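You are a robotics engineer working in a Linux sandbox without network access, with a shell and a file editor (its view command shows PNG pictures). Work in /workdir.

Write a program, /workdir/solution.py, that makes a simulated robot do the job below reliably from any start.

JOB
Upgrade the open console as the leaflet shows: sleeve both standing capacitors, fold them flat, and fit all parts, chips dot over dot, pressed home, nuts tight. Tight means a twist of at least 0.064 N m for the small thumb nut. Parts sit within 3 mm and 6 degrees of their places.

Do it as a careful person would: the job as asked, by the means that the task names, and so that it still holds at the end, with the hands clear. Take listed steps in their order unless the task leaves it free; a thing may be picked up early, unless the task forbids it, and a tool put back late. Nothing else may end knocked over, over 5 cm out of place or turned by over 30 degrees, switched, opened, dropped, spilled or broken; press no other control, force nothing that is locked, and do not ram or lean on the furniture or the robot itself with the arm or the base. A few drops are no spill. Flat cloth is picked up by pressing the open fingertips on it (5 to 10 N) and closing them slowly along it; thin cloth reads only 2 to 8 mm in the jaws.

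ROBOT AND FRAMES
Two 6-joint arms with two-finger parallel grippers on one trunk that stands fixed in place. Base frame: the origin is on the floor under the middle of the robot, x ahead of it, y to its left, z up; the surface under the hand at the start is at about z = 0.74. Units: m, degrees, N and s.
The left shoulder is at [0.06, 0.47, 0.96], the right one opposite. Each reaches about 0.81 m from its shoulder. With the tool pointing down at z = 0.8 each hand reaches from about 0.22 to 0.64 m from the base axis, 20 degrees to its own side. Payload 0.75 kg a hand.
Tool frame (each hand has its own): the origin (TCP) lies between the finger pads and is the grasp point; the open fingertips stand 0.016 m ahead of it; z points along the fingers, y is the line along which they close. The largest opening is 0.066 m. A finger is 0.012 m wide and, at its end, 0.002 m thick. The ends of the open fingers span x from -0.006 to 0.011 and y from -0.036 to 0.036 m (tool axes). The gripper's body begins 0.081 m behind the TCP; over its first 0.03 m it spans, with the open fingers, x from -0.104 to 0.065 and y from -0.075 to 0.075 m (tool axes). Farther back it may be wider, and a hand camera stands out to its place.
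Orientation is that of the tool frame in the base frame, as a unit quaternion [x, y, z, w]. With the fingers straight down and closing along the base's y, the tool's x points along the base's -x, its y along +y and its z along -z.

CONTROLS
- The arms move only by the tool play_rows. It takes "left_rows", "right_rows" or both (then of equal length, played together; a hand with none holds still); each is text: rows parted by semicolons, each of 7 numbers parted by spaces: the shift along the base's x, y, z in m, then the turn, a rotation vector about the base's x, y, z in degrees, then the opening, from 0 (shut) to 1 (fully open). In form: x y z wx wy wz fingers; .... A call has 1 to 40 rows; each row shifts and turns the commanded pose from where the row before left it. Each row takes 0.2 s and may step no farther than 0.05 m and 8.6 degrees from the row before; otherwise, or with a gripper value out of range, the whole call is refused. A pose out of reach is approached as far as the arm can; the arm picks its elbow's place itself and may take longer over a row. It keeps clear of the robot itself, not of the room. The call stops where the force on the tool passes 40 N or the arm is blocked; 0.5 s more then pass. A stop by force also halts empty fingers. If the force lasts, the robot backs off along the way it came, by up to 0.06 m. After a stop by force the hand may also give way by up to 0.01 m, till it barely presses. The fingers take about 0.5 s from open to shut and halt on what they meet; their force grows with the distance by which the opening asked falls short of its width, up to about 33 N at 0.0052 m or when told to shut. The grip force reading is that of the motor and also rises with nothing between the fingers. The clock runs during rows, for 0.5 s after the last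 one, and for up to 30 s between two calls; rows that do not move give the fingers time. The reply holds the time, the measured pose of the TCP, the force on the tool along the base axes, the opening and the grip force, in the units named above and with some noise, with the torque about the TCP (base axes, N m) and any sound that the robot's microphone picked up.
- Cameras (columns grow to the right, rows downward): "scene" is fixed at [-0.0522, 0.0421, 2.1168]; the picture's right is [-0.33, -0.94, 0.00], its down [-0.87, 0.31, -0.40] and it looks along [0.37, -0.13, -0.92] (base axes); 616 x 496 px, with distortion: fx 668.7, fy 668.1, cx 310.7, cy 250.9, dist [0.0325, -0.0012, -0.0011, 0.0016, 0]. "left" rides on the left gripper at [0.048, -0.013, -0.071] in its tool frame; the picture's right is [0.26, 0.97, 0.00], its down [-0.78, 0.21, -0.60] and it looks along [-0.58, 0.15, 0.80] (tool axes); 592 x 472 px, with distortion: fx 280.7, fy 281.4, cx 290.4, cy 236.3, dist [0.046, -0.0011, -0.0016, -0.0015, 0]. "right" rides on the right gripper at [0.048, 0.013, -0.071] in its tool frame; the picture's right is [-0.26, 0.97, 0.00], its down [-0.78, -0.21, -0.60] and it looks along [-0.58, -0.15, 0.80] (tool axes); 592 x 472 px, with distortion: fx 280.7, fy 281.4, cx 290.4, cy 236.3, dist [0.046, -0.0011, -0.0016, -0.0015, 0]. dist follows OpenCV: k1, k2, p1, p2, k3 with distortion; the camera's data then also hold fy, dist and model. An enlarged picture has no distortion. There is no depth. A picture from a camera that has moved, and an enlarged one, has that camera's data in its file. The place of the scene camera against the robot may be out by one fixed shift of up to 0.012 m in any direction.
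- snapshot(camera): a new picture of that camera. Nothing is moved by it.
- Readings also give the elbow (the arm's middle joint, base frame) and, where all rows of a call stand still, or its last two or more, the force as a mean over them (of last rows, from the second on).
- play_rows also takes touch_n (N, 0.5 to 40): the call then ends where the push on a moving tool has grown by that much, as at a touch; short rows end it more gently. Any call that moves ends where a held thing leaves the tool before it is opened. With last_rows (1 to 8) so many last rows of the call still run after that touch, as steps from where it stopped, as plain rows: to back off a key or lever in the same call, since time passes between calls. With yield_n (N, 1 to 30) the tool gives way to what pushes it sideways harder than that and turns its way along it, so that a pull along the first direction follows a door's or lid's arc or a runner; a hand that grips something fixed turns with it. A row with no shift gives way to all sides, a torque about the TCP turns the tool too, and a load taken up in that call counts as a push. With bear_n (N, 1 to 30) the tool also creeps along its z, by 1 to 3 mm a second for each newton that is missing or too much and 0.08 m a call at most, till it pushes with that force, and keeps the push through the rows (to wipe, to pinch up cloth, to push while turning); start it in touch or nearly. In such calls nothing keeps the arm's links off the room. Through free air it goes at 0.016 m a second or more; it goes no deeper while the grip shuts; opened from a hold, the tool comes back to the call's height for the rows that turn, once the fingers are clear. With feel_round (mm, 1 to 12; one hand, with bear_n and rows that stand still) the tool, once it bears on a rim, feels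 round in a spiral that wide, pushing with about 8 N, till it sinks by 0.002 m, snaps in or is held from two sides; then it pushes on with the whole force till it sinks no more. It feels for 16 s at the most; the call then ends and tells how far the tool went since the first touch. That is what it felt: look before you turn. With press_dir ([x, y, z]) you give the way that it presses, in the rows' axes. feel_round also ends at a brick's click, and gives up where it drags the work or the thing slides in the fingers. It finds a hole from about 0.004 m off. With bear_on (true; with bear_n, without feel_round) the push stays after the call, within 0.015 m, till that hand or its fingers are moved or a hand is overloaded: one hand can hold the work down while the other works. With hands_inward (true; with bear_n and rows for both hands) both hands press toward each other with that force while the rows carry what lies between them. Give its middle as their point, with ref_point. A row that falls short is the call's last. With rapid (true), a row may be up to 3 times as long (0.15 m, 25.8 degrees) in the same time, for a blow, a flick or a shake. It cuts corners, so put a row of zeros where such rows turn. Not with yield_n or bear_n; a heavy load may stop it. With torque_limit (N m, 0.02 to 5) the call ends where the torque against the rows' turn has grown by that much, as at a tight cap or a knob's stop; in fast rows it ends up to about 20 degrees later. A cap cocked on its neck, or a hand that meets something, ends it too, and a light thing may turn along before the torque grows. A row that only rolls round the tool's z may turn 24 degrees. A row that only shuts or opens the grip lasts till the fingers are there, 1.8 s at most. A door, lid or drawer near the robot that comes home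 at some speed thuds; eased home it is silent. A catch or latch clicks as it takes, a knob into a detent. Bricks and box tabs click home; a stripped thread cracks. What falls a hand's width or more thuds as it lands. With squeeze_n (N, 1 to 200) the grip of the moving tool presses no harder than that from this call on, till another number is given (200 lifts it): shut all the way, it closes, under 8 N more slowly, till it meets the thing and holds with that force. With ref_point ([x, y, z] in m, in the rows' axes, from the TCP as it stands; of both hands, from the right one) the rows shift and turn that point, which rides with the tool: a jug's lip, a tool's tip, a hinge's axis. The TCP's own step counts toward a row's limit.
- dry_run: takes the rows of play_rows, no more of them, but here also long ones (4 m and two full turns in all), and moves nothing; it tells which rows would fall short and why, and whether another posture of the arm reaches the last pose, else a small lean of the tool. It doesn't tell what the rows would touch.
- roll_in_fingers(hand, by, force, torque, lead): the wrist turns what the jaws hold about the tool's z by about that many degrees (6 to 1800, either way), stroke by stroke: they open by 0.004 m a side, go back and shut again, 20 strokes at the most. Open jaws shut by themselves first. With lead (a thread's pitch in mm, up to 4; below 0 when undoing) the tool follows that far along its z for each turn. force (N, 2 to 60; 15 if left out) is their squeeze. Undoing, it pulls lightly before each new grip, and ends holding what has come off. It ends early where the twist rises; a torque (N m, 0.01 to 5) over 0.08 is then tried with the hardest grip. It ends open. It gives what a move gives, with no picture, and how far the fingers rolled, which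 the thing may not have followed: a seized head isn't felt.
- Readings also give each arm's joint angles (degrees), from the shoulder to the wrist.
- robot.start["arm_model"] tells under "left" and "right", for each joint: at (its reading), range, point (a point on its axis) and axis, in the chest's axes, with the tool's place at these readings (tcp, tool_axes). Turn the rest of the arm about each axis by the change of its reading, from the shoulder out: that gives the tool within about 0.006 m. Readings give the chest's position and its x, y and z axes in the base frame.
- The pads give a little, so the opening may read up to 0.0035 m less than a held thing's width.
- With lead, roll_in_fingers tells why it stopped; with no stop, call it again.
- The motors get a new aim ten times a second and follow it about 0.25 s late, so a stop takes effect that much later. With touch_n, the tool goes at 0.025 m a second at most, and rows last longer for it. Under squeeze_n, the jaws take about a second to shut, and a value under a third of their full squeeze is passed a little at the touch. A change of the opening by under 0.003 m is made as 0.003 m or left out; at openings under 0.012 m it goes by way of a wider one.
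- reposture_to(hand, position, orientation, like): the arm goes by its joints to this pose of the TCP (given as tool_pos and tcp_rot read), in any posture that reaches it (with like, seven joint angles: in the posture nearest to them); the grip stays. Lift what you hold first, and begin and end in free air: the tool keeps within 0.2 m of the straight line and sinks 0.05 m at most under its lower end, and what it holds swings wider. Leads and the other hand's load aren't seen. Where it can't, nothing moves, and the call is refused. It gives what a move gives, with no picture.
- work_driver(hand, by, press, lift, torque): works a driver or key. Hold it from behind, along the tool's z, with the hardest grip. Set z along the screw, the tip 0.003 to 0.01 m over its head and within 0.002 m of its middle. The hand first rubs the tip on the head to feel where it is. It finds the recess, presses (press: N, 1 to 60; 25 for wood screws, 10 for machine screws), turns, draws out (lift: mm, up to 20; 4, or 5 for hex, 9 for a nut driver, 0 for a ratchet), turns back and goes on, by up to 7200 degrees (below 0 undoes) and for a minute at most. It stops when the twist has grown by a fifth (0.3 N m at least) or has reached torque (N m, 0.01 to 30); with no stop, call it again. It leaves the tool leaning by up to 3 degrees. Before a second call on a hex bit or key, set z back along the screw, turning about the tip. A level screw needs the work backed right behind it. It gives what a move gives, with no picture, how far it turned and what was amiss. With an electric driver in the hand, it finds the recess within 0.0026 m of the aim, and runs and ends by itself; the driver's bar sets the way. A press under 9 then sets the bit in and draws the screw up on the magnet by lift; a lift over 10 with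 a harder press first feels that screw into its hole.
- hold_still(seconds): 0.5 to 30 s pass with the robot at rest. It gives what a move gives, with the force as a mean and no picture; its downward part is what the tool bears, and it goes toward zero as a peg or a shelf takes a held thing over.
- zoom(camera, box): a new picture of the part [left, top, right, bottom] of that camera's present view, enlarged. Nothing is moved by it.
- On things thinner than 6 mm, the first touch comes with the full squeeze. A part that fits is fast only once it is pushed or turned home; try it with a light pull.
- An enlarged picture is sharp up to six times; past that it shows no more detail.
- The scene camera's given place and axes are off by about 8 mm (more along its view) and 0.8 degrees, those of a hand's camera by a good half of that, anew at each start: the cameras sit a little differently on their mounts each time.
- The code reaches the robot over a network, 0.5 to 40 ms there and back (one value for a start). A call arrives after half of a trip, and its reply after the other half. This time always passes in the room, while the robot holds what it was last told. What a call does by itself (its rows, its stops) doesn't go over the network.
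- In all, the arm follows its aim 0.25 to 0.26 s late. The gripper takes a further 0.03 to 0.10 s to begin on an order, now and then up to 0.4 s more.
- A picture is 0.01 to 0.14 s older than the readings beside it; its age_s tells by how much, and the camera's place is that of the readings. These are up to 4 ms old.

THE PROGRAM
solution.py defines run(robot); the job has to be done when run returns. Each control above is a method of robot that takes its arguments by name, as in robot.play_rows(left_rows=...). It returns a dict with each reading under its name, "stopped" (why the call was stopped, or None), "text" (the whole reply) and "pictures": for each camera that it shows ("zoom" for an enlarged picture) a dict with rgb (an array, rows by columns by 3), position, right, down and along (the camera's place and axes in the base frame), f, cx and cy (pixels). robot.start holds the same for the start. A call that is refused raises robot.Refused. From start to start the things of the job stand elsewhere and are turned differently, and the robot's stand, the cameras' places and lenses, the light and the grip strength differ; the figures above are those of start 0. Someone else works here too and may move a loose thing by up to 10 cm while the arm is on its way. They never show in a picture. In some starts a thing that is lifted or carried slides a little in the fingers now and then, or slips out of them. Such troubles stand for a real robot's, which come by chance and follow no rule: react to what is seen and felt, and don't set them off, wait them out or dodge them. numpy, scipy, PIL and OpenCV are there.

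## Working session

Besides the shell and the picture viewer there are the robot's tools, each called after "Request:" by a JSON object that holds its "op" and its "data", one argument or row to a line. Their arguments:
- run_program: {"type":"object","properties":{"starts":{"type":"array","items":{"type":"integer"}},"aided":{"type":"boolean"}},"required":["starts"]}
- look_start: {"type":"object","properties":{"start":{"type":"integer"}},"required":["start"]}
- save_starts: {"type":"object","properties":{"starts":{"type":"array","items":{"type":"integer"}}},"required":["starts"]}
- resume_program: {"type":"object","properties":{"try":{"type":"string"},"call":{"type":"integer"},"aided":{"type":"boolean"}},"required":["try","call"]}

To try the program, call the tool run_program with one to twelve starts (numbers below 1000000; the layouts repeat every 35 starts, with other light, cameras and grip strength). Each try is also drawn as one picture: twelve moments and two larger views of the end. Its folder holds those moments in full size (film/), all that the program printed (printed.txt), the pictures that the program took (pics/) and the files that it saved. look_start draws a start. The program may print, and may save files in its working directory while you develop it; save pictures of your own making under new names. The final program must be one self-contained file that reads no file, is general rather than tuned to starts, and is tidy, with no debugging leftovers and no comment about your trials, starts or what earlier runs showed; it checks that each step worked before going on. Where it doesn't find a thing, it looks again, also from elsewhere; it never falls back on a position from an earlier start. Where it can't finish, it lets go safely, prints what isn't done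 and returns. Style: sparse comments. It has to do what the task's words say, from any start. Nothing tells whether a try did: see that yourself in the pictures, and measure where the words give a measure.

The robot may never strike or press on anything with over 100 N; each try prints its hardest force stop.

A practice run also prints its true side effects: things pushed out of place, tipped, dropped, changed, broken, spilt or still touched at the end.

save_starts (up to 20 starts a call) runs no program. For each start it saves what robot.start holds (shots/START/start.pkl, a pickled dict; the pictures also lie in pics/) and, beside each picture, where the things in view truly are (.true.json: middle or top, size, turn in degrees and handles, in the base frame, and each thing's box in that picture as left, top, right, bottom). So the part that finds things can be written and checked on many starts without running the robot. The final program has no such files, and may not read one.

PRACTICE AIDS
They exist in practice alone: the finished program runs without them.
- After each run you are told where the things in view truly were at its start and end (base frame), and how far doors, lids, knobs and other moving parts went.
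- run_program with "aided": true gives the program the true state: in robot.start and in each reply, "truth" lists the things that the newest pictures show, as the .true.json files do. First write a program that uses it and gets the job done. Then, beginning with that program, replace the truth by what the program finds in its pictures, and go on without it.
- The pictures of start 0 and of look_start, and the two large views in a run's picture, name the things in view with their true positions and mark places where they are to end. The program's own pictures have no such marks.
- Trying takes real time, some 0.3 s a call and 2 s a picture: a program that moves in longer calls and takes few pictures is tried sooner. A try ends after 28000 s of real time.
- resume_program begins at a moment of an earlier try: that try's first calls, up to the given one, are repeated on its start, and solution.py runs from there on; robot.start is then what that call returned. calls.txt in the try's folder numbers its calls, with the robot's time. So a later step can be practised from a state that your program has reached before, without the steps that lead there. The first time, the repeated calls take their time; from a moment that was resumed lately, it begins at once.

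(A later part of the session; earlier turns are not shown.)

View /workdir/start0/pics/000_scene.png

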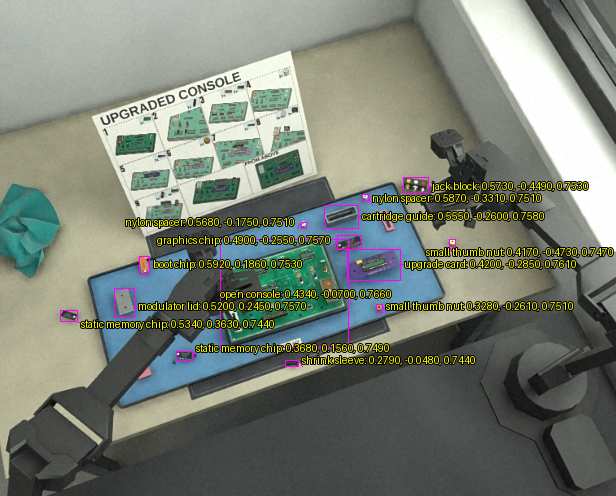

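```bash
cd /workdir; ls; wc -l src/*.py; nproc; free -g
```

```text
build.py
dev
mont.py
old
pics
runs
shots
solution.py
src
start0
tmp
    79 src/a_base.py
   364 src/b_shape.py
    39 src/c_hand.py
   224 src/c_models.py
   345 src/d_arm.py
   139 src/e_room.py
   187 src/f_bench.py
   302 src/g_paint.py
   206 src/g_sight.py
   149 src/h_plan.py
   214 src/i_hands.py
   419 src/j_job.py
  2667 total
2
               total        used        free      shared  buff/cache   available
Mem:               3           0           3           0           0           3
Swap:              0           0           0
```

```bash
cd /workdir; cat src/a_base.py src/d_arm.py src/e_room.py
```

```text
import contextlib
import functools
import itertools
import re

import cv2
import numpy as np
from scipy.optimize import linear_sum_assignment, linprog
from scipy.spatial.transform import Rotation
import spy  #dev

cv2.setNumThreads(1)

# Lengths are in millimetres and angles in radians; only the robot's controls use metres and degrees.
DEG = np.pi / 180
EX, EY, EZ = np.eye(3)


def rot(axis, angle=1.0):
    return cv2.Rodrigues(np.asarray(axis, float) * angle)[0]


def rotvec(R):
    return Rotation.from_matrix(R).as_rotvec()


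def pose(R=None, p=(0, 0, 0)):
    M = np.eye(4)
    M[:3, 3] = p
    if R is not None:
        M[:3, :3] = R
    return M


def shift(*p):
    return pose(None, np.ravel(p))


def inv(M):
    return pose(M[:3, :3].T, -M[:3, :3].T @ M[:3, 3])


def apply(M, P):
    return np.asarray(P) @ M[:3, :3].T + M[:3, 3]


def twist(x):
    return pose(rot(x[3:]), x[:3])


def untwist(M):
    return np.r_[M[:3, 3], rotvec(M[:3, :3])]


def norm(v):
    return np.linalg.norm(v, axis=-1)


def unit(v):
    return v / (norm(v)[..., None] + 1e-12)


def angle(a, b):
    return np.arccos(np.clip(np.sum(unit(a) * unit(b), -1), -1, 1))


def swing(a, b):
    """The shortest turn that takes direction a to direction b."""
    return rot(unit(np.cross(a, b)), angle(a, b))


def apart(A, B):
    d = untwist(inv(A) @ B)
    return norm(d[:3]), norm(d[3:])


def blend(A, B, s):
    turn = rot(rotvec(B[:3, :3] @ A[:3, :3].T), s)
    return pose(turn @ A[:3, :3], A[:3, 3] + s * (B[:3, 3] - A[:3, 3]))
from c_models import *


# ---------------------------------------------------------------- kinematics
# Joint vector: heading, shoulder, elbow, forearm roll, wrist pitch, hand roll.

def spin(axis, a):
    R = np.zeros(np.shape(a) + (3, 3))
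    j, k = (axis + 1) % 3, (axis + 2) % 3
    R[..., axis, axis] = 1
    R[..., j, j] = R[..., k, k] = np.cos(a)
    R[..., k, j], R[..., j, k] = np.sin(a), -np.sin(a)
    return R


class Chain:
    """The arm as its motors read it."""

    def __init__(self, start, side):
        model = start['arm_model'][side]
        at = np.array(model['point']) * 1000
        self.shoulder = at[1] + np.array(start['chest position']) * 1000
        self.upper, self.fore = norm(at[3] - at[1]), norm(at[5] - at[3])
        self.hand = norm(np.array(model['tcp']) * 1000 - at[5])
        self.sign = np.sign(model['axis'][0][2])
        outward = rot(EZ, self.sign * model['at'][0] * DEG) @ EX
        self.lean = np.arctan2((at[3] - at[1]) @ outward, (at[3] - at[1])[2]) - model['at'][1] * DEG

    def frames(self, q):
        """Tool pose, and each joint's axis and a point on it."""
        heading = spin(2, q[0])
        elbow = self.shoulder + heading @ spin(1, q[1] + self.lean)[:, 2] * self.upper
        fore = heading @ spin(1, q[1] + q[2])
        wrist = elbow + fore[:, 2] * self.fore
        rolled = fore @ spin(2, q[3])
        R = rolled @ spin(1, q[4]) @ spin(2, q[5])
        axes = np.array([EZ, heading[:, 1], heading[:, 1], fore[:, 2], rolled[:, 1], R[:, 2]])
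        points = np.array([self.shoulder, self.shoulder, elbow, wrist, wrist, wrist])
        return pose(R, wrist + R[:, 2] * self.hand), axes, points

    def tool(self, q):
        return self.frames(q)[0]

    def jacobian(self, q):
        M, axes, points = self.frames(q)
        return np.r_[np.cross(axes, M[:3, 3] - points).T, axes.T]

    def joints(self, M):
        """Joint angles for one tool pose or many; NaN where it is too far."""
        w = M[..., :3, 3] - self.hand * M[..., :3, 2] - self.shoulder
        r, d = norm(w[..., :2]), norm(w)
        c = (self.upper ** 2 + d * d - self.fore ** 2) / (2 * self.upper * d)
        a = np.arctan2(r, w[..., 2]) - np.arccos(np.where(np.abs(c) < 1, c, np.nan))
        b = np.arctan2(r - self.upper * np.sin(a), w[..., 2] - self.upper * np.cos(a))
        heading = np.arctan2(w[..., 1], w[..., 0])
        W = np.swapaxes(spin(2, heading) @ spin(1, b), -1, -2) @ M[..., :3, :3]
        return np.stack([heading, a - self.lean, b - a + self.lean, np.arctan2(W[..., 1, 2], W[..., 0, 2]),
                         np.arccos(np.clip(W[..., 2, 2], -1, 1)), np.arctan2(W[..., 2, 1], -W[..., 2, 0])], -1)

    def lead(self, q, slack):
        """The command that holds the joints at q, each at a share (-1 to 1) of its friction."""
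        M, axes, points = self.frames(q)
        upper, fore, hand = np.diff([*points[1:4], M[:3, 3]], axis=0) @ [np.cos(q[0]), np.sin(q[0]), 0] / 300
        wrist = 0.28 * axes[3:5] @ np.cross(EZ, M[:3, 2])
        sag = np.array([0, -upper - 0.68 * fore - 0.36 * hand, -0.4 * fore - 0.1 * hand, *wrist, 0]) * DEG
        return q + sag + slack * (FRICTION + np.abs(sag) * [0, 0.46, 0.1, 0, 0, 0])

    def read(self, reply, side):
        """Joint angles that agree best with all the readings of a reply."""
        angles = np.array(reply[side + '_joint angles'])[[0, 1, 3, 4, 5, 6]] * DEG
        q = angles * [self.sign, 1, 1, self.sign, 1, self.sign]
        M, axes, points = self.frames(q)
        R = Rotation.from_quat(reply[side + '_tcp_rot']).as_matrix()
        elbow = np.cross(axes, points[2] - points).T * (np.arange(6) < 2)
        J = np.r_[self.jacobian(q), elbow, np.eye(6)]
        miss = np.r_[np.array(reply[side + '_tool_pos']) * 1000 - M[:3, 3], rotvec(R @ M[:3, :3].T),
                     np.array(reply[side + '_elbow']) * 1000 - points[2], np.zeros(6)]
        w = 1 / np.repeat([0.08, 0.06 * DEG, 0.1, 0.05 * DEG], [3, 3, 3, 6])
        return q + np.linalg.lstsq(J * w[:, None], miss * w, rcond=None)[0]


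LOWEST = np.array([-100, -60, 34, -115, 14, -165]) * DEG
HIGHEST = np.array([100, 66, 150, 115, 118, 165]) * DEG
FRICTION = np.array([0.1, 0.47, 0.27, 0.06, 0.1, 0.09]) * DEG
GIVE = np.array([0.4, 0.21, 0.18, 0.9, 0.9, 2.0]) * DEG / 1000
JAWS = 66.0


class Trouble(Exception):
    """A step that did not go as planned."""


class Hopeless(Trouble):
    """A step that is not worth another try."""


class Arm:
    """One arm: moves it in spite of friction, and learns from pictures where it truly is."""

    def __init__(self, robot, side):
        self.robot, self.side = robot, side
        self.chain = Chain(robot.start, side)
        self.offsets, self.base, self.sightings, self.heard = np.zeros(6), np.eye(4), [], []
        self.note(robot.start)
        self.mount = inv(self.chain.tool(self.q)) @ camera_pose(robot.start['pictures'][side])
        self.opening, self.load, self.slipped = JAWS, None, False
        self.lose_aim()

    def note(self, reply):
        self.reply, self.q = reply, self.chain.read(reply, self.side)
        self.gap = reply[self.side + '_finger_gap'] * 1000
        self.force, self.torque = np.array(reply[self.side + '_force']), np.array(reply[self.side + '_ft_torque'])
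        self.heard += sounds(reply)

    def lose_aim(self):
        self.goal, self.trim, self.slack = self.q.copy(), np.zeros(6), np.zeros(6)
        self.aim, self.adrift = self.command(), True

    def tool_at(self, q):
        return self.base @ self.chain.tool(q + self.offsets)

    @property
    def tool(self):
        return self.tool_at(self.q)

    @property
    def tips(self):
        return apply(self.tool, TIP_MIDDLE)

    @property
    def lost_load(self):
        return self.load is not None and (self.slipped or self.gap < 2.5)

    def solve(self, M):
        return self.chain.joints(inv(self.base) @ M) - self.offsets

    def reaches(self, q, spare=0.0):
        return np.all((q > LOWEST + spare) & (q < HIGHEST - spare), -1)

    def repose(self, q):
        """Goes to a pose in free air in a way that makes the commanded pose known."""
        M = self.chain.tool(self.chain.lead(q, 0))
        like = np.insert(q * [self.chain.sign, 1, 1, self.chain.sign, 1, self.chain.sign], 2, 0) / DEG
        try:
            self.note(self.robot.reposture_to(hand=self.side, position=list(M[:3, 3] / 1000), like=list(like),
                                              orientation=list(Rotation.from_matrix(M[:3, :3]).as_quat())))
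        except self.robot.Refused:
            return
        self.lose_aim()
        if not self.reply['stopped']:
            self.aim, self.adrift = M, False

    def send(self, aims, pace=1.0, rest=0, **options):
        """Plays rows through the commanded poses; pace is the share of the longest allowed row."""
        rows = []
        for M in aims:
            move, turn = M[:3, 3] - self.aim[:3, 3], rotvec(M[:3, :3] @ self.aim[:3, :3].T) / DEG
            n = int(max(norm(move) / 49, norm(turn) / 8.5) / pace) + 1
            rows += [np.r_[move / 1000, turn] / n] * n
            self.aim = M
        rows += [np.zeros(6)] * rest
        for first in range(0, len(rows), 40):
            text = ';'.join(' '.join(f'{v:.6f}' for v in (*row, np.clip(self.opening / JAWS, 0, 1))) for row in rows[first:first + 40])
            self.note(self.robot.play_rows(**{self.side + '_rows': text}, **options))
            if self.reply['stopped'] or 'out of reach' in self.reply['text']:
                self.lose_aim()
                self.slipped |= 'left the tool' in self.reply['text']
                raise Trouble(self.reply['stopped'] or 'out of reach')

    def through(self, qs, pace=1.0, rest=1, learn=1.0):
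        """Moves through joint poses, leading each joint by its friction; learn is the weight on a miss in height."""
        aims, far = [], np.max(np.abs(qs[-1] - self.goal)) > 6 * DEG
        self.trim *= np.clip(1.2 - np.max(np.abs(qs[-1] - self.goal)) / (20 * DEG), 0, 1)
        for q in qs:
            way = np.clip((q - self.goal) / (0.12 * DEG), -1, 1)
            self.slack = self.slack + np.abs(way) * (np.sign(way) - self.slack)
            self.goal = q
            aims.append(self.command())
        self.send(aims, pace, rest)
        if learn is not None:
            self.correct(0.8 if far else 0.55, learn)

    def tip_jacobian(self):
        J = self.chain.jacobian(self.q)
        J[:3] += np.cross(J[3:].T, TIP * self.chain.tool(self.q)[:3, 2]).T
        return J

    def correct(self, gain, height=1.0, rest=1.0):
        """Trims the command against what the fingertips miss of their goal, mostly with the wrist."""
        J = self.tip_jacobian()
        miss = np.clip(J @ (self.goal - self.q), -5, 5) * [rest, rest, height, rest, rest, rest]
        ready = (np.array([0.12, 0.3, 0.1, 0.5, 0.5, 0.5]) * DEG) ** 2
        tolerance = np.diag(np.array([0.25, 0.25, 1.2, 0.4 * DEG, 0.4 * DEG, 0.3 * DEG]) ** 2)
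        self.trim = np.clip(self.trim + gain * ready * (J.T @ np.linalg.solve(J * ready @ J.T + tolerance, miss)),
                            -2 * DEG, 2 * DEG)

    def command(self, extra=0.0):
        return self.chain.tool(self.chain.lead(self.goal, self.slack) + self.trim + extra)

    def sway(self, radius):
        """Circles the fingertips twice, by the joints that have little friction."""
        turns = np.linspace(0, 4 * np.pi, 21)[1:]
        offsets = np.array([np.cos(turns), np.sin(turns)]) * radius * np.sin(turns / 4)
        J, ready = self.tip_jacobian()[:2], np.array([0.15, 0, 0, 1, 1, 0])
        self.send([self.command(step) for step in ready * (np.linalg.solve(J * ready @ J.T, offsets).T @ J)], rest=1)

    def relax(self):
        """Takes off any push without moving."""
        self.goal, self.slack = self.q.copy(), np.zeros(6)
        self.send([self.command()], rest=1)

    def line(self, M, step=12.0, **how):
        """Moves the tool along a straight line."""
        here = self.tool_at(self.goal)
        far, turn = apart(here, M)
        n = int(max(far / step, turn / (6 * DEG))) + 1
        qs = self.solve(np.array([blend(here, M, (k + 1) / n) for k in range(n)]))
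        if not np.all(self.reaches(qs, -3.5 * DEG)):
            raise Trouble('out of reach')
        self.through(qs, **how)

    def rise(self, height):
        goal = shift(0, 0, height) @ self.tool
        if self.reaches(self.solve(goal), -3 * DEG):
            self.line(goal, learn=None)
        else:
            self.through([self.q + np.array([0, -1, 0, 0, 1, 0]) * height / 480], learn=None)

    def roll(self, q, to, pace=2.7, rest=1, **options):
        """Holds the arm at q and rolls the hand, which shakes the friction off the other joints."""
        turn = to - self.goal[5]
        n = int(abs(turn) / (8.5 * pace * DEG)) + 1
        self.goal, self.slack = np.r_[q[:5], self.goal[5]], np.zeros(6)
        aims = [self.command() @ pose(rot(EZ, turn * k / n)) for k in range(n + 1)]
        self.goal[5] = to
        self.send(aims, pace + 0.01, rest, **options)

    def twist(self, anew=False):
        """The torque with which the hand turns clockwise about the fingers."""
        if anew:
            self.send([], rest=4)
        spy.log('twist', self.q[5] / DEG, -self.torque @ self.chain.tool(self.q)[:3, 2], (self.goal - self.q)[5] / DEG, self.gap)  #dev
        return -self.torque @ self.chain.tool(self.q)[:3, 2]

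    def grip(self, opening, squeeze=None, rest=2):
        self.opening = float(np.clip(opening, 0, JAWS))
        self.send([], rest=rest, **({'squeeze_n': squeeze} if squeeze else {}))

    def push(self, force, **options):
        """Pushes down with the fingertips at their goal."""
        M, axes, points = self.chain.frames(self.goal)
        levers = np.cross(axes, apply(M, TIP_MIDDLE) - points) @ self.base[:3, :3].T
        torques = -force * levers[:, 2]
        self.slack = np.where(np.abs(torques) > 300, np.sign(torques), self.slack)
        self.send([self.command(GIVE * torques)], 0.25, 3, **options)

    def look(self, box=(0, 0, 592, 472), settle=True):
        if settle:
            self.note(self.robot.hold_still(seconds=0.5))
        reply = self.robot.zoom(camera=self.side, box=[int(round(v)) for v in box])
        self.heard += sounds(reply)
        view = View(reply['pictures']['zoom'], self.tool @ self.mount)
        block_fingers(view, self.mount, self.gap)
        spy.keep(view, self)  #dev
        return view

    def look_at(self, point, size, settle=True):
        """An enlarged picture that is about size wide at the point."""
        lens = self.robot.start['pictures'][self.side]
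        height, width = lens['rgb'].shape[:2]
        c = apply(inv(self.tool @ self.mount), point)
        u = c[:2] / max(c[2], 1) * lens['f'] + [lens['cx'], lens['cy']]
        share = np.clip(size * lens['f'] / max(c[2], 1) / height, 1 / 6, 1)
        extent = share * np.array([width, height])
        corner = np.clip(u - extent / 2, 0, [width, height] - extent)
        return self.look(np.r_[corner, corner + extent], settle)

    def find_mount(self):
        """Measures where the camera sits on the hand from the outline of the fingers."""
        shots = []
        for opening in (22, JAWS):
            self.grip(opening)
            view = self.look(settle=False)
            view.blocked[:] = 0
            view.camera = self.mount
            shots.append((FingerOutline(self.gap), view))
        steps = np.stack(np.meshgrid(*[np.arange(-24, 24.1, 1.5)] * 3), -1).reshape(-1, 3)
        score = -0.001 * norm(steps)
        for outline, view in shots:
            matcher = Matcher(view, 5)
            P, along, out, tone = (v[::3] for v in outline.edges(None)[:4])
            n = project_edges(view, inv(self.mount), P, along, out)[2]
            for point, way in zip(P, n):
                score += matcher.support(view.project(point + steps), way, -1) / len(P)
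        best = None
        for k in np.argsort(-score)[[0, 5, 20]]:
            M = shift(steps[k])
            for reach in (12, 6):
                prior, scores = stiffness(6, 0.5), []
                for outline, view in shots:
                    fit = fit_edges(outline, view, M, reach, prior, M if scores else shift(steps[k]))
                    M, prior = fit.pose, prior + fit.info
                    scores.append(fit.score)
            if best is None or sum(scores) > best[0]:
                best = sum(scores), M
        spy.log('mount', best[0], (inv(best[1]) @ self.mount)[:3, 3])  #dev
        if best[0] > 1.2:
            self.mount = inv(best[1]) @ self.mount
        return best[0] > 1.2

    def learn(self, tool, info):
        """Takes in a true tool pose, with its information in the tool's axes, for the present readings."""
        self.sightings.append((self.q, tool, info))
        prior = np.r_[np.array([1.2, 0.7, 0.9, 3, 2, 3]) * DEG, 60, 60, 1.5, np.array([0.15, 0.15, 10]) * DEG] ** -2
        about = shift(450, 0, 750)
        x = np.r_[self.offsets, untwist(inv(about) @ self.base @ about)]
        for _ in range(4):
            A, b = np.diag(prior), -prior * x
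            for q, true, weight in self.sightings:
                M = self.tool_at(q)
                back = np.kron(np.eye(2), M[:3, :3].T)
                moved = np.eye(6)
                moved[:3, 3:] = np.cross(np.eye(3), M[:3, 3] - about[:3, 3]).T
                turned = np.kron(np.eye(2), self.base[:3, :3]) @ self.chain.jacobian(q + self.offsets)
                J, miss = back @ np.c_[turned, moved], untwist(inv(M) @ true)
                weight = weight / (1 + (miss @ weight @ miss / 40 if len(self.sightings) > 3 else 0))
                A, b = A + J.T @ weight @ J, b + J.T @ weight @ miss
            x = x + np.linalg.solve(A, b)
            self.offsets, self.base = x[:6], about @ twist(x[6:]) @ inv(about)


def sounds(reply):
    return re.findall(r'\w+', ' '.join(re.findall(r'^heard: (.*)', reply['text'], re.M)))


def camera_pose(picture):
    u, _, v = np.linalg.svd(np.array([picture['right'], picture['down'], picture['along']]).T)
    return pose(u @ v, np.array(picture['position']) * 1000)


def carried(info, X):
    """The information on a pose M, restated for the pose M X."""
    A = np.kron(np.eye(2), X[:3, :3])
    A[:3, 3:] = np.cross(X[:3, 3], X[:3, :3].T).T
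    return A.T @ info @ A
from d_arm import *


# ---------------------------------------------------------------- room for the hand

def finger_points(levels, step):
    rings = []
    for z in levels:
        d = TIP - z
        lo, hi = (-2 - 0.364 * d, 0.09 * d, z), (8.8 + 0.2 * d + 0.5 * max(d - 50, 0), min(2 + 0.44 * d, 32), z)
        P = lattice(lo, hi, step)
        rings.append(P[np.any((P <= lo)[:, :2] | (P >= hi)[:, :2], 1)])
    return np.concatenate(rings)


FINGER_END = finger_points((16, 13, 9, 5, 0, -5, -10, -16), 3.2)
FINGER_ROOT = finger_points((-24, -34, -44, -56, -70), 11)
HAND_BODY = np.concatenate([lattice((-38, -75, -111), (38, 75, -79), 16), lattice((-106, -24, -140), (-45, 24, -93), 16),
                            lattice((38, -28, -95), (62, 28, -66), 16), lattice((-42, -42, -240), (42, 42, -130), 45)])


class Terrain:
    """Heights over the table, on a grid of one millimetre."""

    ORIGIN, SIZE = np.array([100, -760]), (850, 1460)

    def __init__(self, level):
        self.fine = np.full(self.SIZE, level, np.float32) if np.isscalar(level) else level.copy()
        self._wide = None

    def raise_to(self, points, height):
        hull = cv2.convexHull(np.round((points[:, :2] - self.ORIGIN)[:, ::-1]).astype(np.int32))
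        (x0, y0), (x1, y1) = np.maximum(hull.min((0, 1)), 0), np.maximum(hull.max((0, 1)) + 1, 0)
        patch = self.fine[y0:y1, x0:x1]
        if patch.size:
            np.maximum(patch, cv2.fillConvexPoly(np.zeros_like(patch), hull - [x0, y0], float(height)), out=patch)
        self._wide = None

    def add(self, pieces, M):
        for p in pieces:
            if not p.flat:
                P = apply(M, p.points)
                self.raise_to(P, P[:, 2].max())

    def height(self, P, wide=False):
        if wide and self._wide is None:
            self._wide = cv2.dilate(self.fine, np.ones((17, 17), np.uint8))
        i = np.clip((P[..., 0] - self.ORIGIN[0] + 0.5).astype(int), 0, self.SIZE[0] - 1)
        j = np.clip((P[..., 1] - self.ORIGIN[1] + 0.5).astype(int), 0, self.SIZE[1] - 1)
        return (self._wide if wide else self.fine)[i, j]

    def over(self, tools, points, wide):
        """How high above the terrain the lowest of the points stands, for each tool pose."""
        lowest, points = np.zeros(len(tools)), np.c_[points, np.ones(len(points))].astype(np.float32)
        for k in range(0, len(tools), 200):
            P = points @ np.swapaxes(tools[k:k + 200, :3], 1, 2).astype(np.float32)
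            lowest[k:k + 200] = np.min(P[..., 2] - self.height(P, wide), 1)
        return lowest

    def body_room(self, tools, gap):
        return self.over(tools, np.concatenate([HAND_BODY] + both_fingers(FINGER_ROOT, gap)), True)

    def tip_room(self, tools, gap, wide=False):
        return self.over(tools, np.concatenate(both_fingers(FINGER_END[::3 if wide else 1], gap)), wide)

    def room(self, tools, gap, load=None):
        room = np.minimum(self.body_room(tools, gap), self.tip_room(tools, gap, True))
        return room if load is None else np.minimum(room, self.over(tools, load, True))


def poses(R, p):
    M = np.zeros((len(R), 4, 4))
    M[:, :3, :3], M[:, :3, 3], M[:, 3, 3] = R, p, 1
    return M


def hand_turns(leans, headings=12, rolls=18):
    """Orientations of a hand that points down, or leans by one of the given angles."""
    out = [rot([np.cos(a), np.sin(a), 0], lean * DEG) @ spin(2, np.arange(rolls) * 2 * np.pi / rolls) @ rot(EY, np.pi)
           for lean in leans for a in np.arange(headings if lean else 1) * 2 * np.pi / headings]
    return np.concatenate(out)


def effort(q, since):
    return np.max(np.abs(q - since) * [1.5, 1.5, 1, 1, 1, 1], -1)


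def travel(arm, q, terrain, load=None):
    """Moves by the joints to q, over everything in between."""
    up, home = np.array([0, -1, 0, 0, 1, 0]), np.array([0, -8, 100, 0, 85, 0]) * DEG

    def leg(a, b, step):
        return np.linspace(a, b, int(np.max(np.abs(b - a)) / (step * DEG)) + 2)[1:]

    def room(qs, land=terrain):
        return land.room(np.array([arm.tool_at(x) for x in qs]), max(arm.gap, arm.opening), load)

    def rows(a, b):
        tools = [arm.chain.tool(x) for x in [a, *leg(a, b, 3)]]
        steps = np.array([apart(A, B) for A, B in zip(tools, tools[1:])]) / [46, 8 * DEG]
        return np.linspace(a, b, int(steps.max() * len(steps)) + 2)[1:]

    if not arm.reaches(q, -3.5 * DEG):
        raise Trouble('out of reach')
    if arm.adrift and -10 < room([arm.q])[0] <= 22:
        arm.rise(34)
    if arm.adrift and room([arm.q])[0] > 22:
        arm.repose(arm.q)
    ends = room([arm.goal, q])
    short = effort(q, arm.goal) < 12 * DEG
    needs = min(ends[0] - 2, 10), min(ends.min() - 2, 12) if short else 24, min(ends[1] - 2, 10)
    lands = terrain, terrain if short else Terrain(np.maximum(terrain.fine, FLOOR + 16)), terrain
    best = np.inf, None
    for draw_in, lift in itertools.product((0, 0.3, 0.7), np.array([0, 2.5, 5, 8, 12, 17, 24]) * DEG):
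        a, b = (np.clip(x + lift * up, np.minimum(LOWEST, x), np.maximum(HIGHEST, x)) for x in (arm.goal, q))
        c, d = (x + draw_in * (home - x) * [0, 1, 1, 0, 1, 0] for x in (a, b))
        stops = arm.goal, a, c, d, b, q
        legs = [(x, y, k) for x, y, k in zip(stops, stops[1:], (0, 1, 1, 1, 2)) if np.any(x != y)]
        lack = sum(np.clip(needs[k] - room(leg(x, y, 2), lands[k]), 0, 40).sum() for x, y, k in legs)
        if lack < best[0]:
            best = lack, legs
        if lack == 0:
            break
    spy.log('tight travel', best[0], ends) if best[0] else None  #dev
    if best[0] > 400:
        raise Trouble('no free way for the arm')
    ways = [rows(x, y) for x, y, _ in best[1]]
    arm.through([x for way in ways for x in (*way, way[-1])] or [q])


def viewpoints(arm, point, distance, terrain, load=None, pixel=(0.0, -0.42)):
    """Joint poses that show the point clear of the fingers, and how far from straight down each looks."""
    R = hand_turns((0, 10, 20, 30, 42))
    ray = arm.mount[:3, :3] @ unit(np.r_[pixel, 1])
    tools = poses(R, point - R @ (arm.mount[:3, 3] + distance * ray))
    q = arm.solve(tools)
    good = np.flatnonzero(arm.reaches(q, 2 * DEG) & (np.abs(q[:, 3]) < 70 * DEG))
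    good = good[terrain.room(tools[good], JAWS, load) > 14] if len(good) else good
    return q[good], R[good] @ ray
```

```bash
cd /workdir; cat src/f_bench.py src/g_sight.py
```

```text
from e_room import *


# ---------------------------------------------------------------- the bench

CONSOLE, TRAY = Shape(console_pieces(), 2.0), Shape(tray_pieces(), 4.0)
MAT_EDGE = Shape([MAT, *MAT_LINES, box(300, 720, (-5, 5), weight=0), box((150, 400), 600, (-5, 5), weight=0)], 3.0, 150)
PARKED = {'left': (270, 375, 1010), 'right': (280, -450, 1010)}


def level(M, z):
    """The same place and heading, level and at the given height."""
    return pose(rot(EZ, np.arctan2(M[1, 0], M[0, 0])), (M[0, 3], M[1, 3], z))


def green_outline(view):
    """The middle and heading of the largest green patch, and whether it has the board's size."""
    rgb = view.soft(1.5)
    green = (rgb[..., 1] > 1.12 * rgb[..., 0] + 6) & (rgb[..., 1] > 1.08 * rgb[..., 2] + 3) & (view.blocked == 0)
    green = cv2.morphologyEx(green.astype(np.uint8), cv2.MORPH_CLOSE, np.ones((7, 7), np.uint8))
    patches = cv2.findContours(cv2.morphologyEx(green, cv2.MORPH_OPEN, np.ones((5, 5), np.uint8)),
                               cv2.RETR_EXTERNAL, cv2.CHAIN_APPROX_NONE)[0]
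    grounds = [view.on_level(c[:, 0], FLOOR + PCB)[:, :2].astype(np.float32) for c in patches]
    grounds = [g for g in grounds if norm(g.mean(0) - [470, -50]) < 300]
    if not grounds:
        return None
    middle, size, heading = cv2.minAreaRect(max(grounds, key=cv2.contourArea))
    return pose(rot(EZ, (heading + 90 * (size[0] < size[1])) * DEG), (*middle, FLOOR))


class Part:
    """A part and where it lies; once it is fitted, seat is its pose on the console."""

    def __init__(self, kind, M, worth=0.0, area=1.0):
        self.kind, self.pose, self.worth, self.area = kind, M, worth, area
        self.seat, self.dotted, self.fast, self.studied, self.presses, self.turned = None, False, False, 0, 0, 0.0

    @property
    def likeness(self):
        return self.worth / self.area

    @property
    def middle(self):
        return apply(self.pose, self.kind.middle)

    @property
    def top(self):
        return apply(self.pose, self.kind.outer)[:, 2].max()


class Bench:
    """What is known of the bench, and how the arms are measured against it."""

    def __init__(self, robot):
        self.robot = robot
        self.arms = [Arm(robot, side) for side in ('right', 'left')]
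        self.console = self.tray = self.mat = None
        self.fitted, self.loose, self.clutter, self.folded, self.surveyed = [], [], [], [False, False], False
        self.random = np.random.default_rng(0)
        self._board = None, None

    def set_console(self, M, near=None):
        """Takes the console as level; a point on it that is given stays where M has it."""
        self.console = level(M, FLOOR)
        if near is not None:
            self.console = shift(apply(M, near) - apply(self.console, near)) @ self.console
        for part in self.fitted:
            part.pose = self.console @ part.seat

    def capacitor(self, k):
        """The pose on the console of a capacitor's pivot, with z along the capacitor."""
        return pose(rot(EX, np.pi / 2 * self.folded[k]), (*CAPACITORS[k], CAP_PIVOT))

    def board(self):
        """The console with all that is fitted, as one shape."""
        state = [p.seat.tobytes() for p in self.fitted] + self.folded
        if state != self._board[0]:
            pieces = CONSOLE.pieces + [CAPACITOR.placed(self.capacitor(k), 0.3) for k in (0, 1)]
            for part in self.fitted:
                pieces += [p.placed(part.seat, 0.3) for p in part.kind.shape.pieces if p.weight >= 0.5]
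            self._board = state, Shape(pieces, 2.0)
        return self._board[1]

    def terrain(self, without=(), bare=False):
        land = Terrain(TABLE)
        x, y = (455, -50) if self.mat is None else self.mat[:2, 3]
        unsure = 50 * (self.mat is None)
        for lo, hi in (((0, -190), (175, 190)), ((0, -800), (950, y - 535)), ((x - 75 - unsure, y + 555 - unsure), (950, 800))):
            land.raise_to(corners((*lo, 0), (*hi, 0)), 2000)
        for rise in range(0, 330, 10):
            land.raise_to(corners((x + 162 - unsure + 0.25 * rise, y - 350, 0), (950, y + 240, 0)), TABLE + rise + 10)
        land.raise_to(corners((x + 175, y + 370, 0), (950, 800, 0)), TABLE + 50)
        if not self.surveyed:
            land.raise_to(corners((190, -800, 0), (950, 800, 0)), FLOOR + 35)
            land.raise_to(corners((x - 150, y - 210, 0), (950, y + 190, 0)), FLOOR + 62)
            return land
        land.add([box(300, 720, (-5, 0))] + TRAY.pieces, self.tray)
        land.add([box(262, 172, (0, PCB + (0 if bare else 2.6)))] + CONSOLE.pieces, self.console)
        for k in (0, 1):
            land.add([CAPACITOR, LEAD], self.console @ self.capacitor(k))
        for part in self.fitted + ([] if bare else self.loose + self.clutter):
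            if part not in without:
                land.add(part.kind.hull, part.pose)
        return land

    def parking(self, arm):
        return arm.solve(pose(rot(EY, np.pi), PARKED[arm.side]))

    def park(self, arm):
        travel(arm, self.parking(arm), self.terrain())

    def find_console(self, arm):
        """Finds the console with no knowledge of where it stands."""
        aim = np.array([470, -50, FLOOR + PCB])
        for attempt in range(6):
            q, rays = viewpoints(arm, aim, 380, self.terrain())
            cost = angle(rays, -EZ) + 0.3 * np.abs(q[:, 5] - q[:, 0]) + self.random.uniform(0, 0.2 * attempt, len(q))
            travel(arm, q[np.argmin(cost)], self.terrain())
            view = arm.look()
            M = green_outline(view)
            if M is not None:
                fits = [fit_edges(CONSOLE, view, M @ pose(rot(EZ, turn)), reach, stiffness(30, 8))
                        for turn in (0, np.pi) for reach in (12, 24)]
                fit = max(fits, key=lambda f: f.score)
                spy.log('find', [f.score for f in fits], fit.seen); spy.show(view, 'find', (CONSOLE, fit.pose))  #dev
                if fit.score > 0.45:
                    return view, fit
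                aim = apply(M, [0, 0, PCB])
        raise Trouble('the console was not found')

    def take_sighting(self, arm, view, fit):
        tool = inv(fit.pose) @ view.camera @ inv(arm.mount)
        doubt = 0.3 * np.linalg.inv(carried(fit.info, tool)) + np.linalg.inv(stiffness(0.35, 0.12))
        arm.learn(self.console @ tool, np.linalg.inv(doubt))

    def calibrate(self, arm):
        """Learns the arm's errors from pictures of the console, taken in unlike postures."""
        view, fit = self.find_console(arm)
        first = self.console is None
        if first:
            self.console = level(fit.pose, FLOOR)
        self.take_sighting(arm, view, fit)
        for attempt in range(14):
            misses = attempt + 1 - len(arm.sightings)
            point = self.console[:3, 3] + [-20, 50 if arm.side == 'left' else -50, PCB]
            q, rays = viewpoints(arm, point, (230, 190, 160)[min(attempt, 2)], self.terrain())
            seen = np.array([s[0] for s in arm.sightings])
            novelty = np.min(norm((q[:, None] - seen) * [3, 1.5, 1, 1, 2, 0.5]), 1)
            cost = 0.25 * effort(q, arm.goal) - novelty + 3 * np.maximum(angle(rays, -EZ) - 40 * DEG, 0)
            travel(arm, q[np.argmin(cost + self.random.uniform(0, 0.2 + 0.3 * misses, len(q)))], self.terrain())
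            view = arm.look((60, 0, 532, 376))
            wide = len(arm.sightings) < 4
            fit = track(CONSOLE, view, self.console, 45 if wide else 15, stiffness(20, 6), (-4, 0, 4) if wide else (0,))
            fit = fit_edges(CONSOLE, view, fit.pose, 8, stiffness(20, 6))
            spy.log('cal', fit.score, fit.seen, untwist(inv(self.console) @ fit.pose) / [1, 1, 1, DEG, DEG, DEG])  #dev
            if fit.score > 0.47 and fit.seen > 300:
                self.take_sighting(arm, view, fit)
            if len(arm.sightings) >= 7:
                break
        if len(arm.sightings) < 4:
            raise Trouble('the console could not be measured')
        spy.log('calibrated', arm.side, arm.offsets / DEG, untwist(arm.base), untwist(self.console))  #dev

    def square_up(self):
        """Shifts and turns all that is known so that the measured shoulders lie where the robot has them."""
        true = np.array([arm.chain.shoulder for arm in self.arms])
        seen = np.array([apply(arm.base, arm.chain.shoulder) for arm in self.arms])
        back = shift(true.mean(0) * [1, 1, 0]) @ pose(swing((seen[1] - seen[0]) * [1, 1, 0], true[1] - true[0]))
        back = back @ shift(-seen.mean(0) * [1, 1, 0])
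        self.console = back @ self.console
        for arm in self.arms:
            arm.base, arm.sightings = back @ arm.base, [(q, back @ tool, info) for q, tool, info in arm.sightings]
        spy.log('square', norm(seen[1] - seen[0]), untwist(self.console))  #dev

    def prepare(self):
        for arm in self.arms:
            arm.repose(self.parking(arm))
        for arm in self.arms:
            for turn in (0, 25, -25, 50):
                if turn:
                    travel(arm, self.parking(arm) + [0, 0, 0, 0, 0, turn * DEG], self.terrain())
                if arm.find_mount():
                    break
        for arm in self.arms:
            self.calibrate(arm)
            self.park(arm)
        self.square_up()
from g_paint import *


# ---------------------------------------------------------------- looking for parts

class Eyes(Bench):
    """Keeps clues to where parts lie, and shares the missing kinds out among them."""

    def __init__(self, robot):
        super().__init__(robot)
        self.clues, self.phantoms = [], []

    def free_arms(self):
        return [arm for arm in self.arms if not arm.load]

    def clear_for(self, arm):
        for other in self.arms:
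            if other is not arm and effort(other.q, self.parking(other)) > 12 * DEG:
                self.park(other)

    def look_down(self, point, distance, size, arms=None, whim=0.0):
        """A picture of a point from as nearly overhead as can be; whim is how far off that it may be by chance."""
        land, best = self.terrain(), (np.inf, None, None)
        wish = unit(np.r_[np.tan(whim) * unit(self.random.normal(size=2)), -1])
        for farther in (0, 40, 90):
            for arm in arms or self.free_arms():
                q, rays = viewpoints(arm, point, distance + farther, land)
                cost = angle(rays, wish) + 0.1 * effort(q, arm.goal) + 0.1 * (effort(arm.q, self.parking(arm)) < 12 * DEG)
                if len(q) and cost.min() < best[0]:
                    best = cost.min(), arm, q[np.argmin(cost)]
            if best[0] < 50 * DEG:
                break
        _, arm, q = best
        if arm is None:
            return None
        self.clear_for(arm)
        arm.opening = JAWS
        travel(arm, q, land)
        return arm.look_at(point, size)

    def find_tray(self):
        """Finds the tray from a picture of each end."""
        guess, views = shift(*(self.console[:2, 3] - [20, 0]), FLOOR), []
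        for attempt in range(3):
            for arm, side in zip(self.arms, (-1, 1)):
                view = self.look_down(apply(guess, [0, 220 * side, 0]), 380, 480, [arm], 0.2 * attempt)
                views += [view] * (view is not None)
            starts = [shift(x, y, 0) @ guess for x in (-40, 0, 40) for y in (-40, 0, 40)]
            score, self.tray = best_in_views(TRAY, views[-2:], starts)
            if score > 0.4:
                self.mat = self.tray
                return
        raise Trouble('the tray was not found')

    def wanted(self):
        kinds = [kind for kind, _ in STEPS]
        for part in {*self.fitted, *[arm.load for arm in self.arms if arm.load]}:
            kinds.remove(part.kind)
        return kinds

    def kinds(self):
        return [kind for kind in KINDS if kind in self.wanted()]

    def on_console(self, point):
        return bool(np.all(np.abs(apply(inv(self.console), point)[:2]) < [131, 86]))

    def ground(self, point):
        return np.r_[point[:2], FLOOR + PCB * self.on_console(point)]

    def sort_clues(self):
        self.loose = share_out(self.clues, self.wanted())
        self.clutter = [c for c in self.clues if c.likeness > 0.5 and all(overlap(c, p) < 0.2 for p in self.loose)]

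    def forget(self, part):
        self.clues = [c for c in self.clues if overlap(c, part) < 0.2]
        self.sort_clues()

    def take_in(self, view, point, radius, expected=None, thorough=True):
        found = Sight(self, view, point, thorough).parts(self.kinds(), point, radius, self.terrain(bare=True), expected)
        for clue in found:
            clue.studied = expected.studied + 1 if expected else 0
            bars = [0.7 if p.kind is clue.kind else 0.4 for p in self.phantoms if overlap(clue, p) > 0.5]
            if self.on_console(clue.middle):
                bars += [0.4, 110 / clue.area * (clue.kind in CHIPS)]
            if clue.likeness > max([0.2 * min(clue.studied, 1), *bars]):
                self.clues.append(clue)
        self.sort_clues()
        spy.show(view, 'look', *[(p.kind.sketch, p.pose) for p in self.loose if p in found]); spy.state('look', point=point, radius=radius, tray=self.tray, mat=self.mat, console=self.console, seen=view.n)  #dev

    def scan(self, points, distance, radius, whim=0.0, until=None):
        """Looks round each point in turn, till there is a fair clue to the given kind."""
        for point in points:
            point = self.ground(point)
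            view = self.look_down(point, distance, 2 * radius + 80, whim=whim)
            if view is not None:
                before = list(self.loose)
                self.take_in(view, point, radius)
                if any(p.kind is until and p.likeness > 0.35 and p not in before for p in self.loose):
                    return True
        return False

    def grid(self, xs, ys):
        return [apply(self.mat, [x, y, 0]) for row, y in enumerate(ys) for x in xs[::1 - 2 * (row % 2)]]

    def survey(self):
        self.find_tray()
        views = [(point, self.look_down(point, 300, 245, [self.arms[int(point[1] > -10)]]))
                 for point in self.grid((-130, 0, 130), (375, 250, 125, 0, -125, -250, -375))]
        views = [(point, view) for point, view in views if view is not None]
        ends = [min(views, key=lambda v: norm(v[0] - apply(self.tray, [-150, y, 0])))[1] for y in (-220, 220)]
        self.mat, self.surveyed = mat_under(self.tray, ends), True
        spy.log('tray', untwist(self.tray), untwist(inv(self.tray) @ self.mat))  #dev
        while views:
            point, view = views.pop()
            self.take_in(view, point, 80, thorough=False)
        spy.log('survey', *[f'\n    {p.kind.name} {p.middle} up {p.pose[2, 2]:.2f} worth {p.worth:.0f} like {p.likeness:.2f} {p.dotted}' for p in self.loose + self.clutter])  #dev

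    def study(self, part):
        """Replaces the clues at a part's place by what a close picture shows."""
        point, radius = self.ground(part.middle), 24
        view = self.look_down(point, 170, 120, whim=0.25 * min(part.studied, 1))
        if view is None:
            part.studied += 1
            return
        self.clues = [c for c in self.clues if c is not part and (norm((c.middle - point)[:2]) > radius - 4 or in_view(view, c) < 0.8)]
        self.take_in(view, point, radius, part)
        spy.log('study', part.kind.name, point, *[f'{p.kind.name} {p.middle} up {p.pose[2, 2]:.2f} worth {p.worth:.0f} like {p.likeness:.2f} {p.dotted};' for p in self.loose if norm(p.middle - point) < 40])  #dev

    def look_round(self, kind, point):
        """Looks for a part that has been moved or dropped near a point."""
        spy.log('look round', kind.name, point)  #dev
        if not self.scan([point], 330, 110, until=kind):
            self.scan([point + [x, y, 0] for x, y in ((-60, -60), (60, -60), (60, 60), (-60, 60))], 260, 70, 0.15, kind)

    def recheck(self, part):
        self.study(part)
        if not any(p.kind is part.kind and p.likeness > 0.2 and norm((p.middle - part.middle)[:2]) < 30 for p in self.loose):
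            self.look_round(part.kind, part.middle)

    def search(self, kind, attempt):
        """Looks over the whole bench again, in another way at each attempt."""
        spy.log('search', kind.name, attempt)  #dev
        strips = self.grid((-168,), np.arange(-210, 211, 70)) + self.grid((168,), np.arange(210, -211, -70))
        board = [apply(self.console, [x, y, 0]) for x, y in ((-85, -42), (0, -42), (85, -42), (85, 42), (0, 42), (-85, 42))]
        ways = [(self.grid((-150, -30, 90, 170), np.arange(-420, 421, 120)), 250, 70), (strips, 180, 42), (board, 200, 52),
                (self.grid((-140, 0, 140), np.arange(520, -521, -130)), 300, 80)]
        if kind in (SLEEVE, MEMORY, GRAPHICS, SINK):
            ways[:2] = ways[1::-1]
        self.scan(*ways[attempt % len(ways)], 0.1 + 0.05 * attempt, kind)

    def see_console(self, view, screens=(), near=None):
        """Measures the console in a picture; tells whether that went well."""
        board = self.board()
        fit = track(board, view, self.console, 5, stiffness(4, 1), screens=screens, grain=0.5)
        if fit.score < 0.58:
            wide = track(board, view, self.console, 22, stiffness(10, 2), (-4, -2, 0, 2, 4), screens)
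            fit = wide if wide.score > fit.score + 0.05 else fit
        spy.log('console', fit.score, fit.seen, untwist(inv(self.console) @ fit.pose) / [1, 1, 1, DEG, DEG, DEG])  #dev
        if fit.score > 0.48:
            self.set_console(fit.pose, near)
        return fit if fit.score > 0.48 else None

    def aim_at(self, arm, spot, size, settle=True):
        """Measures the console round a spot on it, past what the arm holds."""
        screens = [(arm.load.kind.shape, arm.tool @ arm.held)] if arm.load else []
        view = arm.look_at(apply(self.console, spot), size, settle)
        board = self.see_console(view, screens, spot)
        spy.show(view, 'both', (self.board(), self.console), *screens)  #dev
        if board is None:
            arm.adrift = True
            raise Trouble('the console is not where it was')

    def check_console(self):
        """Finds the console again after it may have been moved."""
        for attempt in range(4):
            view = self.look_down(apply(self.console, [0, 0, PCB]), 260, 260, whim=0.2 * attempt)
            if view is not None:
                rough = track(self.board(), view, self.console, 45, stiffness(20, 3), range(-12, 13, 3))
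                if rough.score > 0.45:
                    self.set_console(rough.pose)
                    return self.see_console(view)
            if attempt == 1:
                arm = self.free_arms()[0]
                self.clear_for(arm)
                self.set_console(self.find_console(arm)[1].pose)


def best_in_views(shape, views, starts):
    """The level pose of a large shape that suits all the views best, and its score."""
    prior, best = stiffness((20, 20, 1), (0.3, 0.3, 1)), (0.0, starts[0])
    for view in views:
        M = max((track(shape, view, M, 25, prior, grain=1.6) for M in starts), key=lambda f: f.score).pose
        fits = [fit_edges(shape, other, M, 10, prior) for other in views]
        best = max(best, (np.mean([f.score for f in fits]), blend(fits[0].pose, fits[-1].pose, 0.5)), key=lambda b: b[0])
    return best[0], level(best[1], FLOOR)


def mat_under(tray, views):
    """The mat's pose: the shift from the tray's at which its edge stands out most."""
    steps, score = np.array([[x, y, 0] for x in range(-25, 26) for y in range(-25, 26)]), 0
    for view in views:
        P, _, out, tone, *_ = MAT_EDGE.edges(apply(inv(tray), view.camera[:3, 3]))
        u = [view.project(apply(tray, (P + side * out)[(tone < 0) & (P[:, 0] < -150)] + steps[:, None])) for side in (-1.2, 1.2)]
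        inside, outside = (sample(view.soft(1.5), v).sum(2) + 30 for v in u)
        score += np.sum(np.clip(np.log(outside / inside), 0, 0.5) * view.free(u[0]) * view.free(u[1]), 1)
    return tray @ shift(steps[np.argmax(score)])
```

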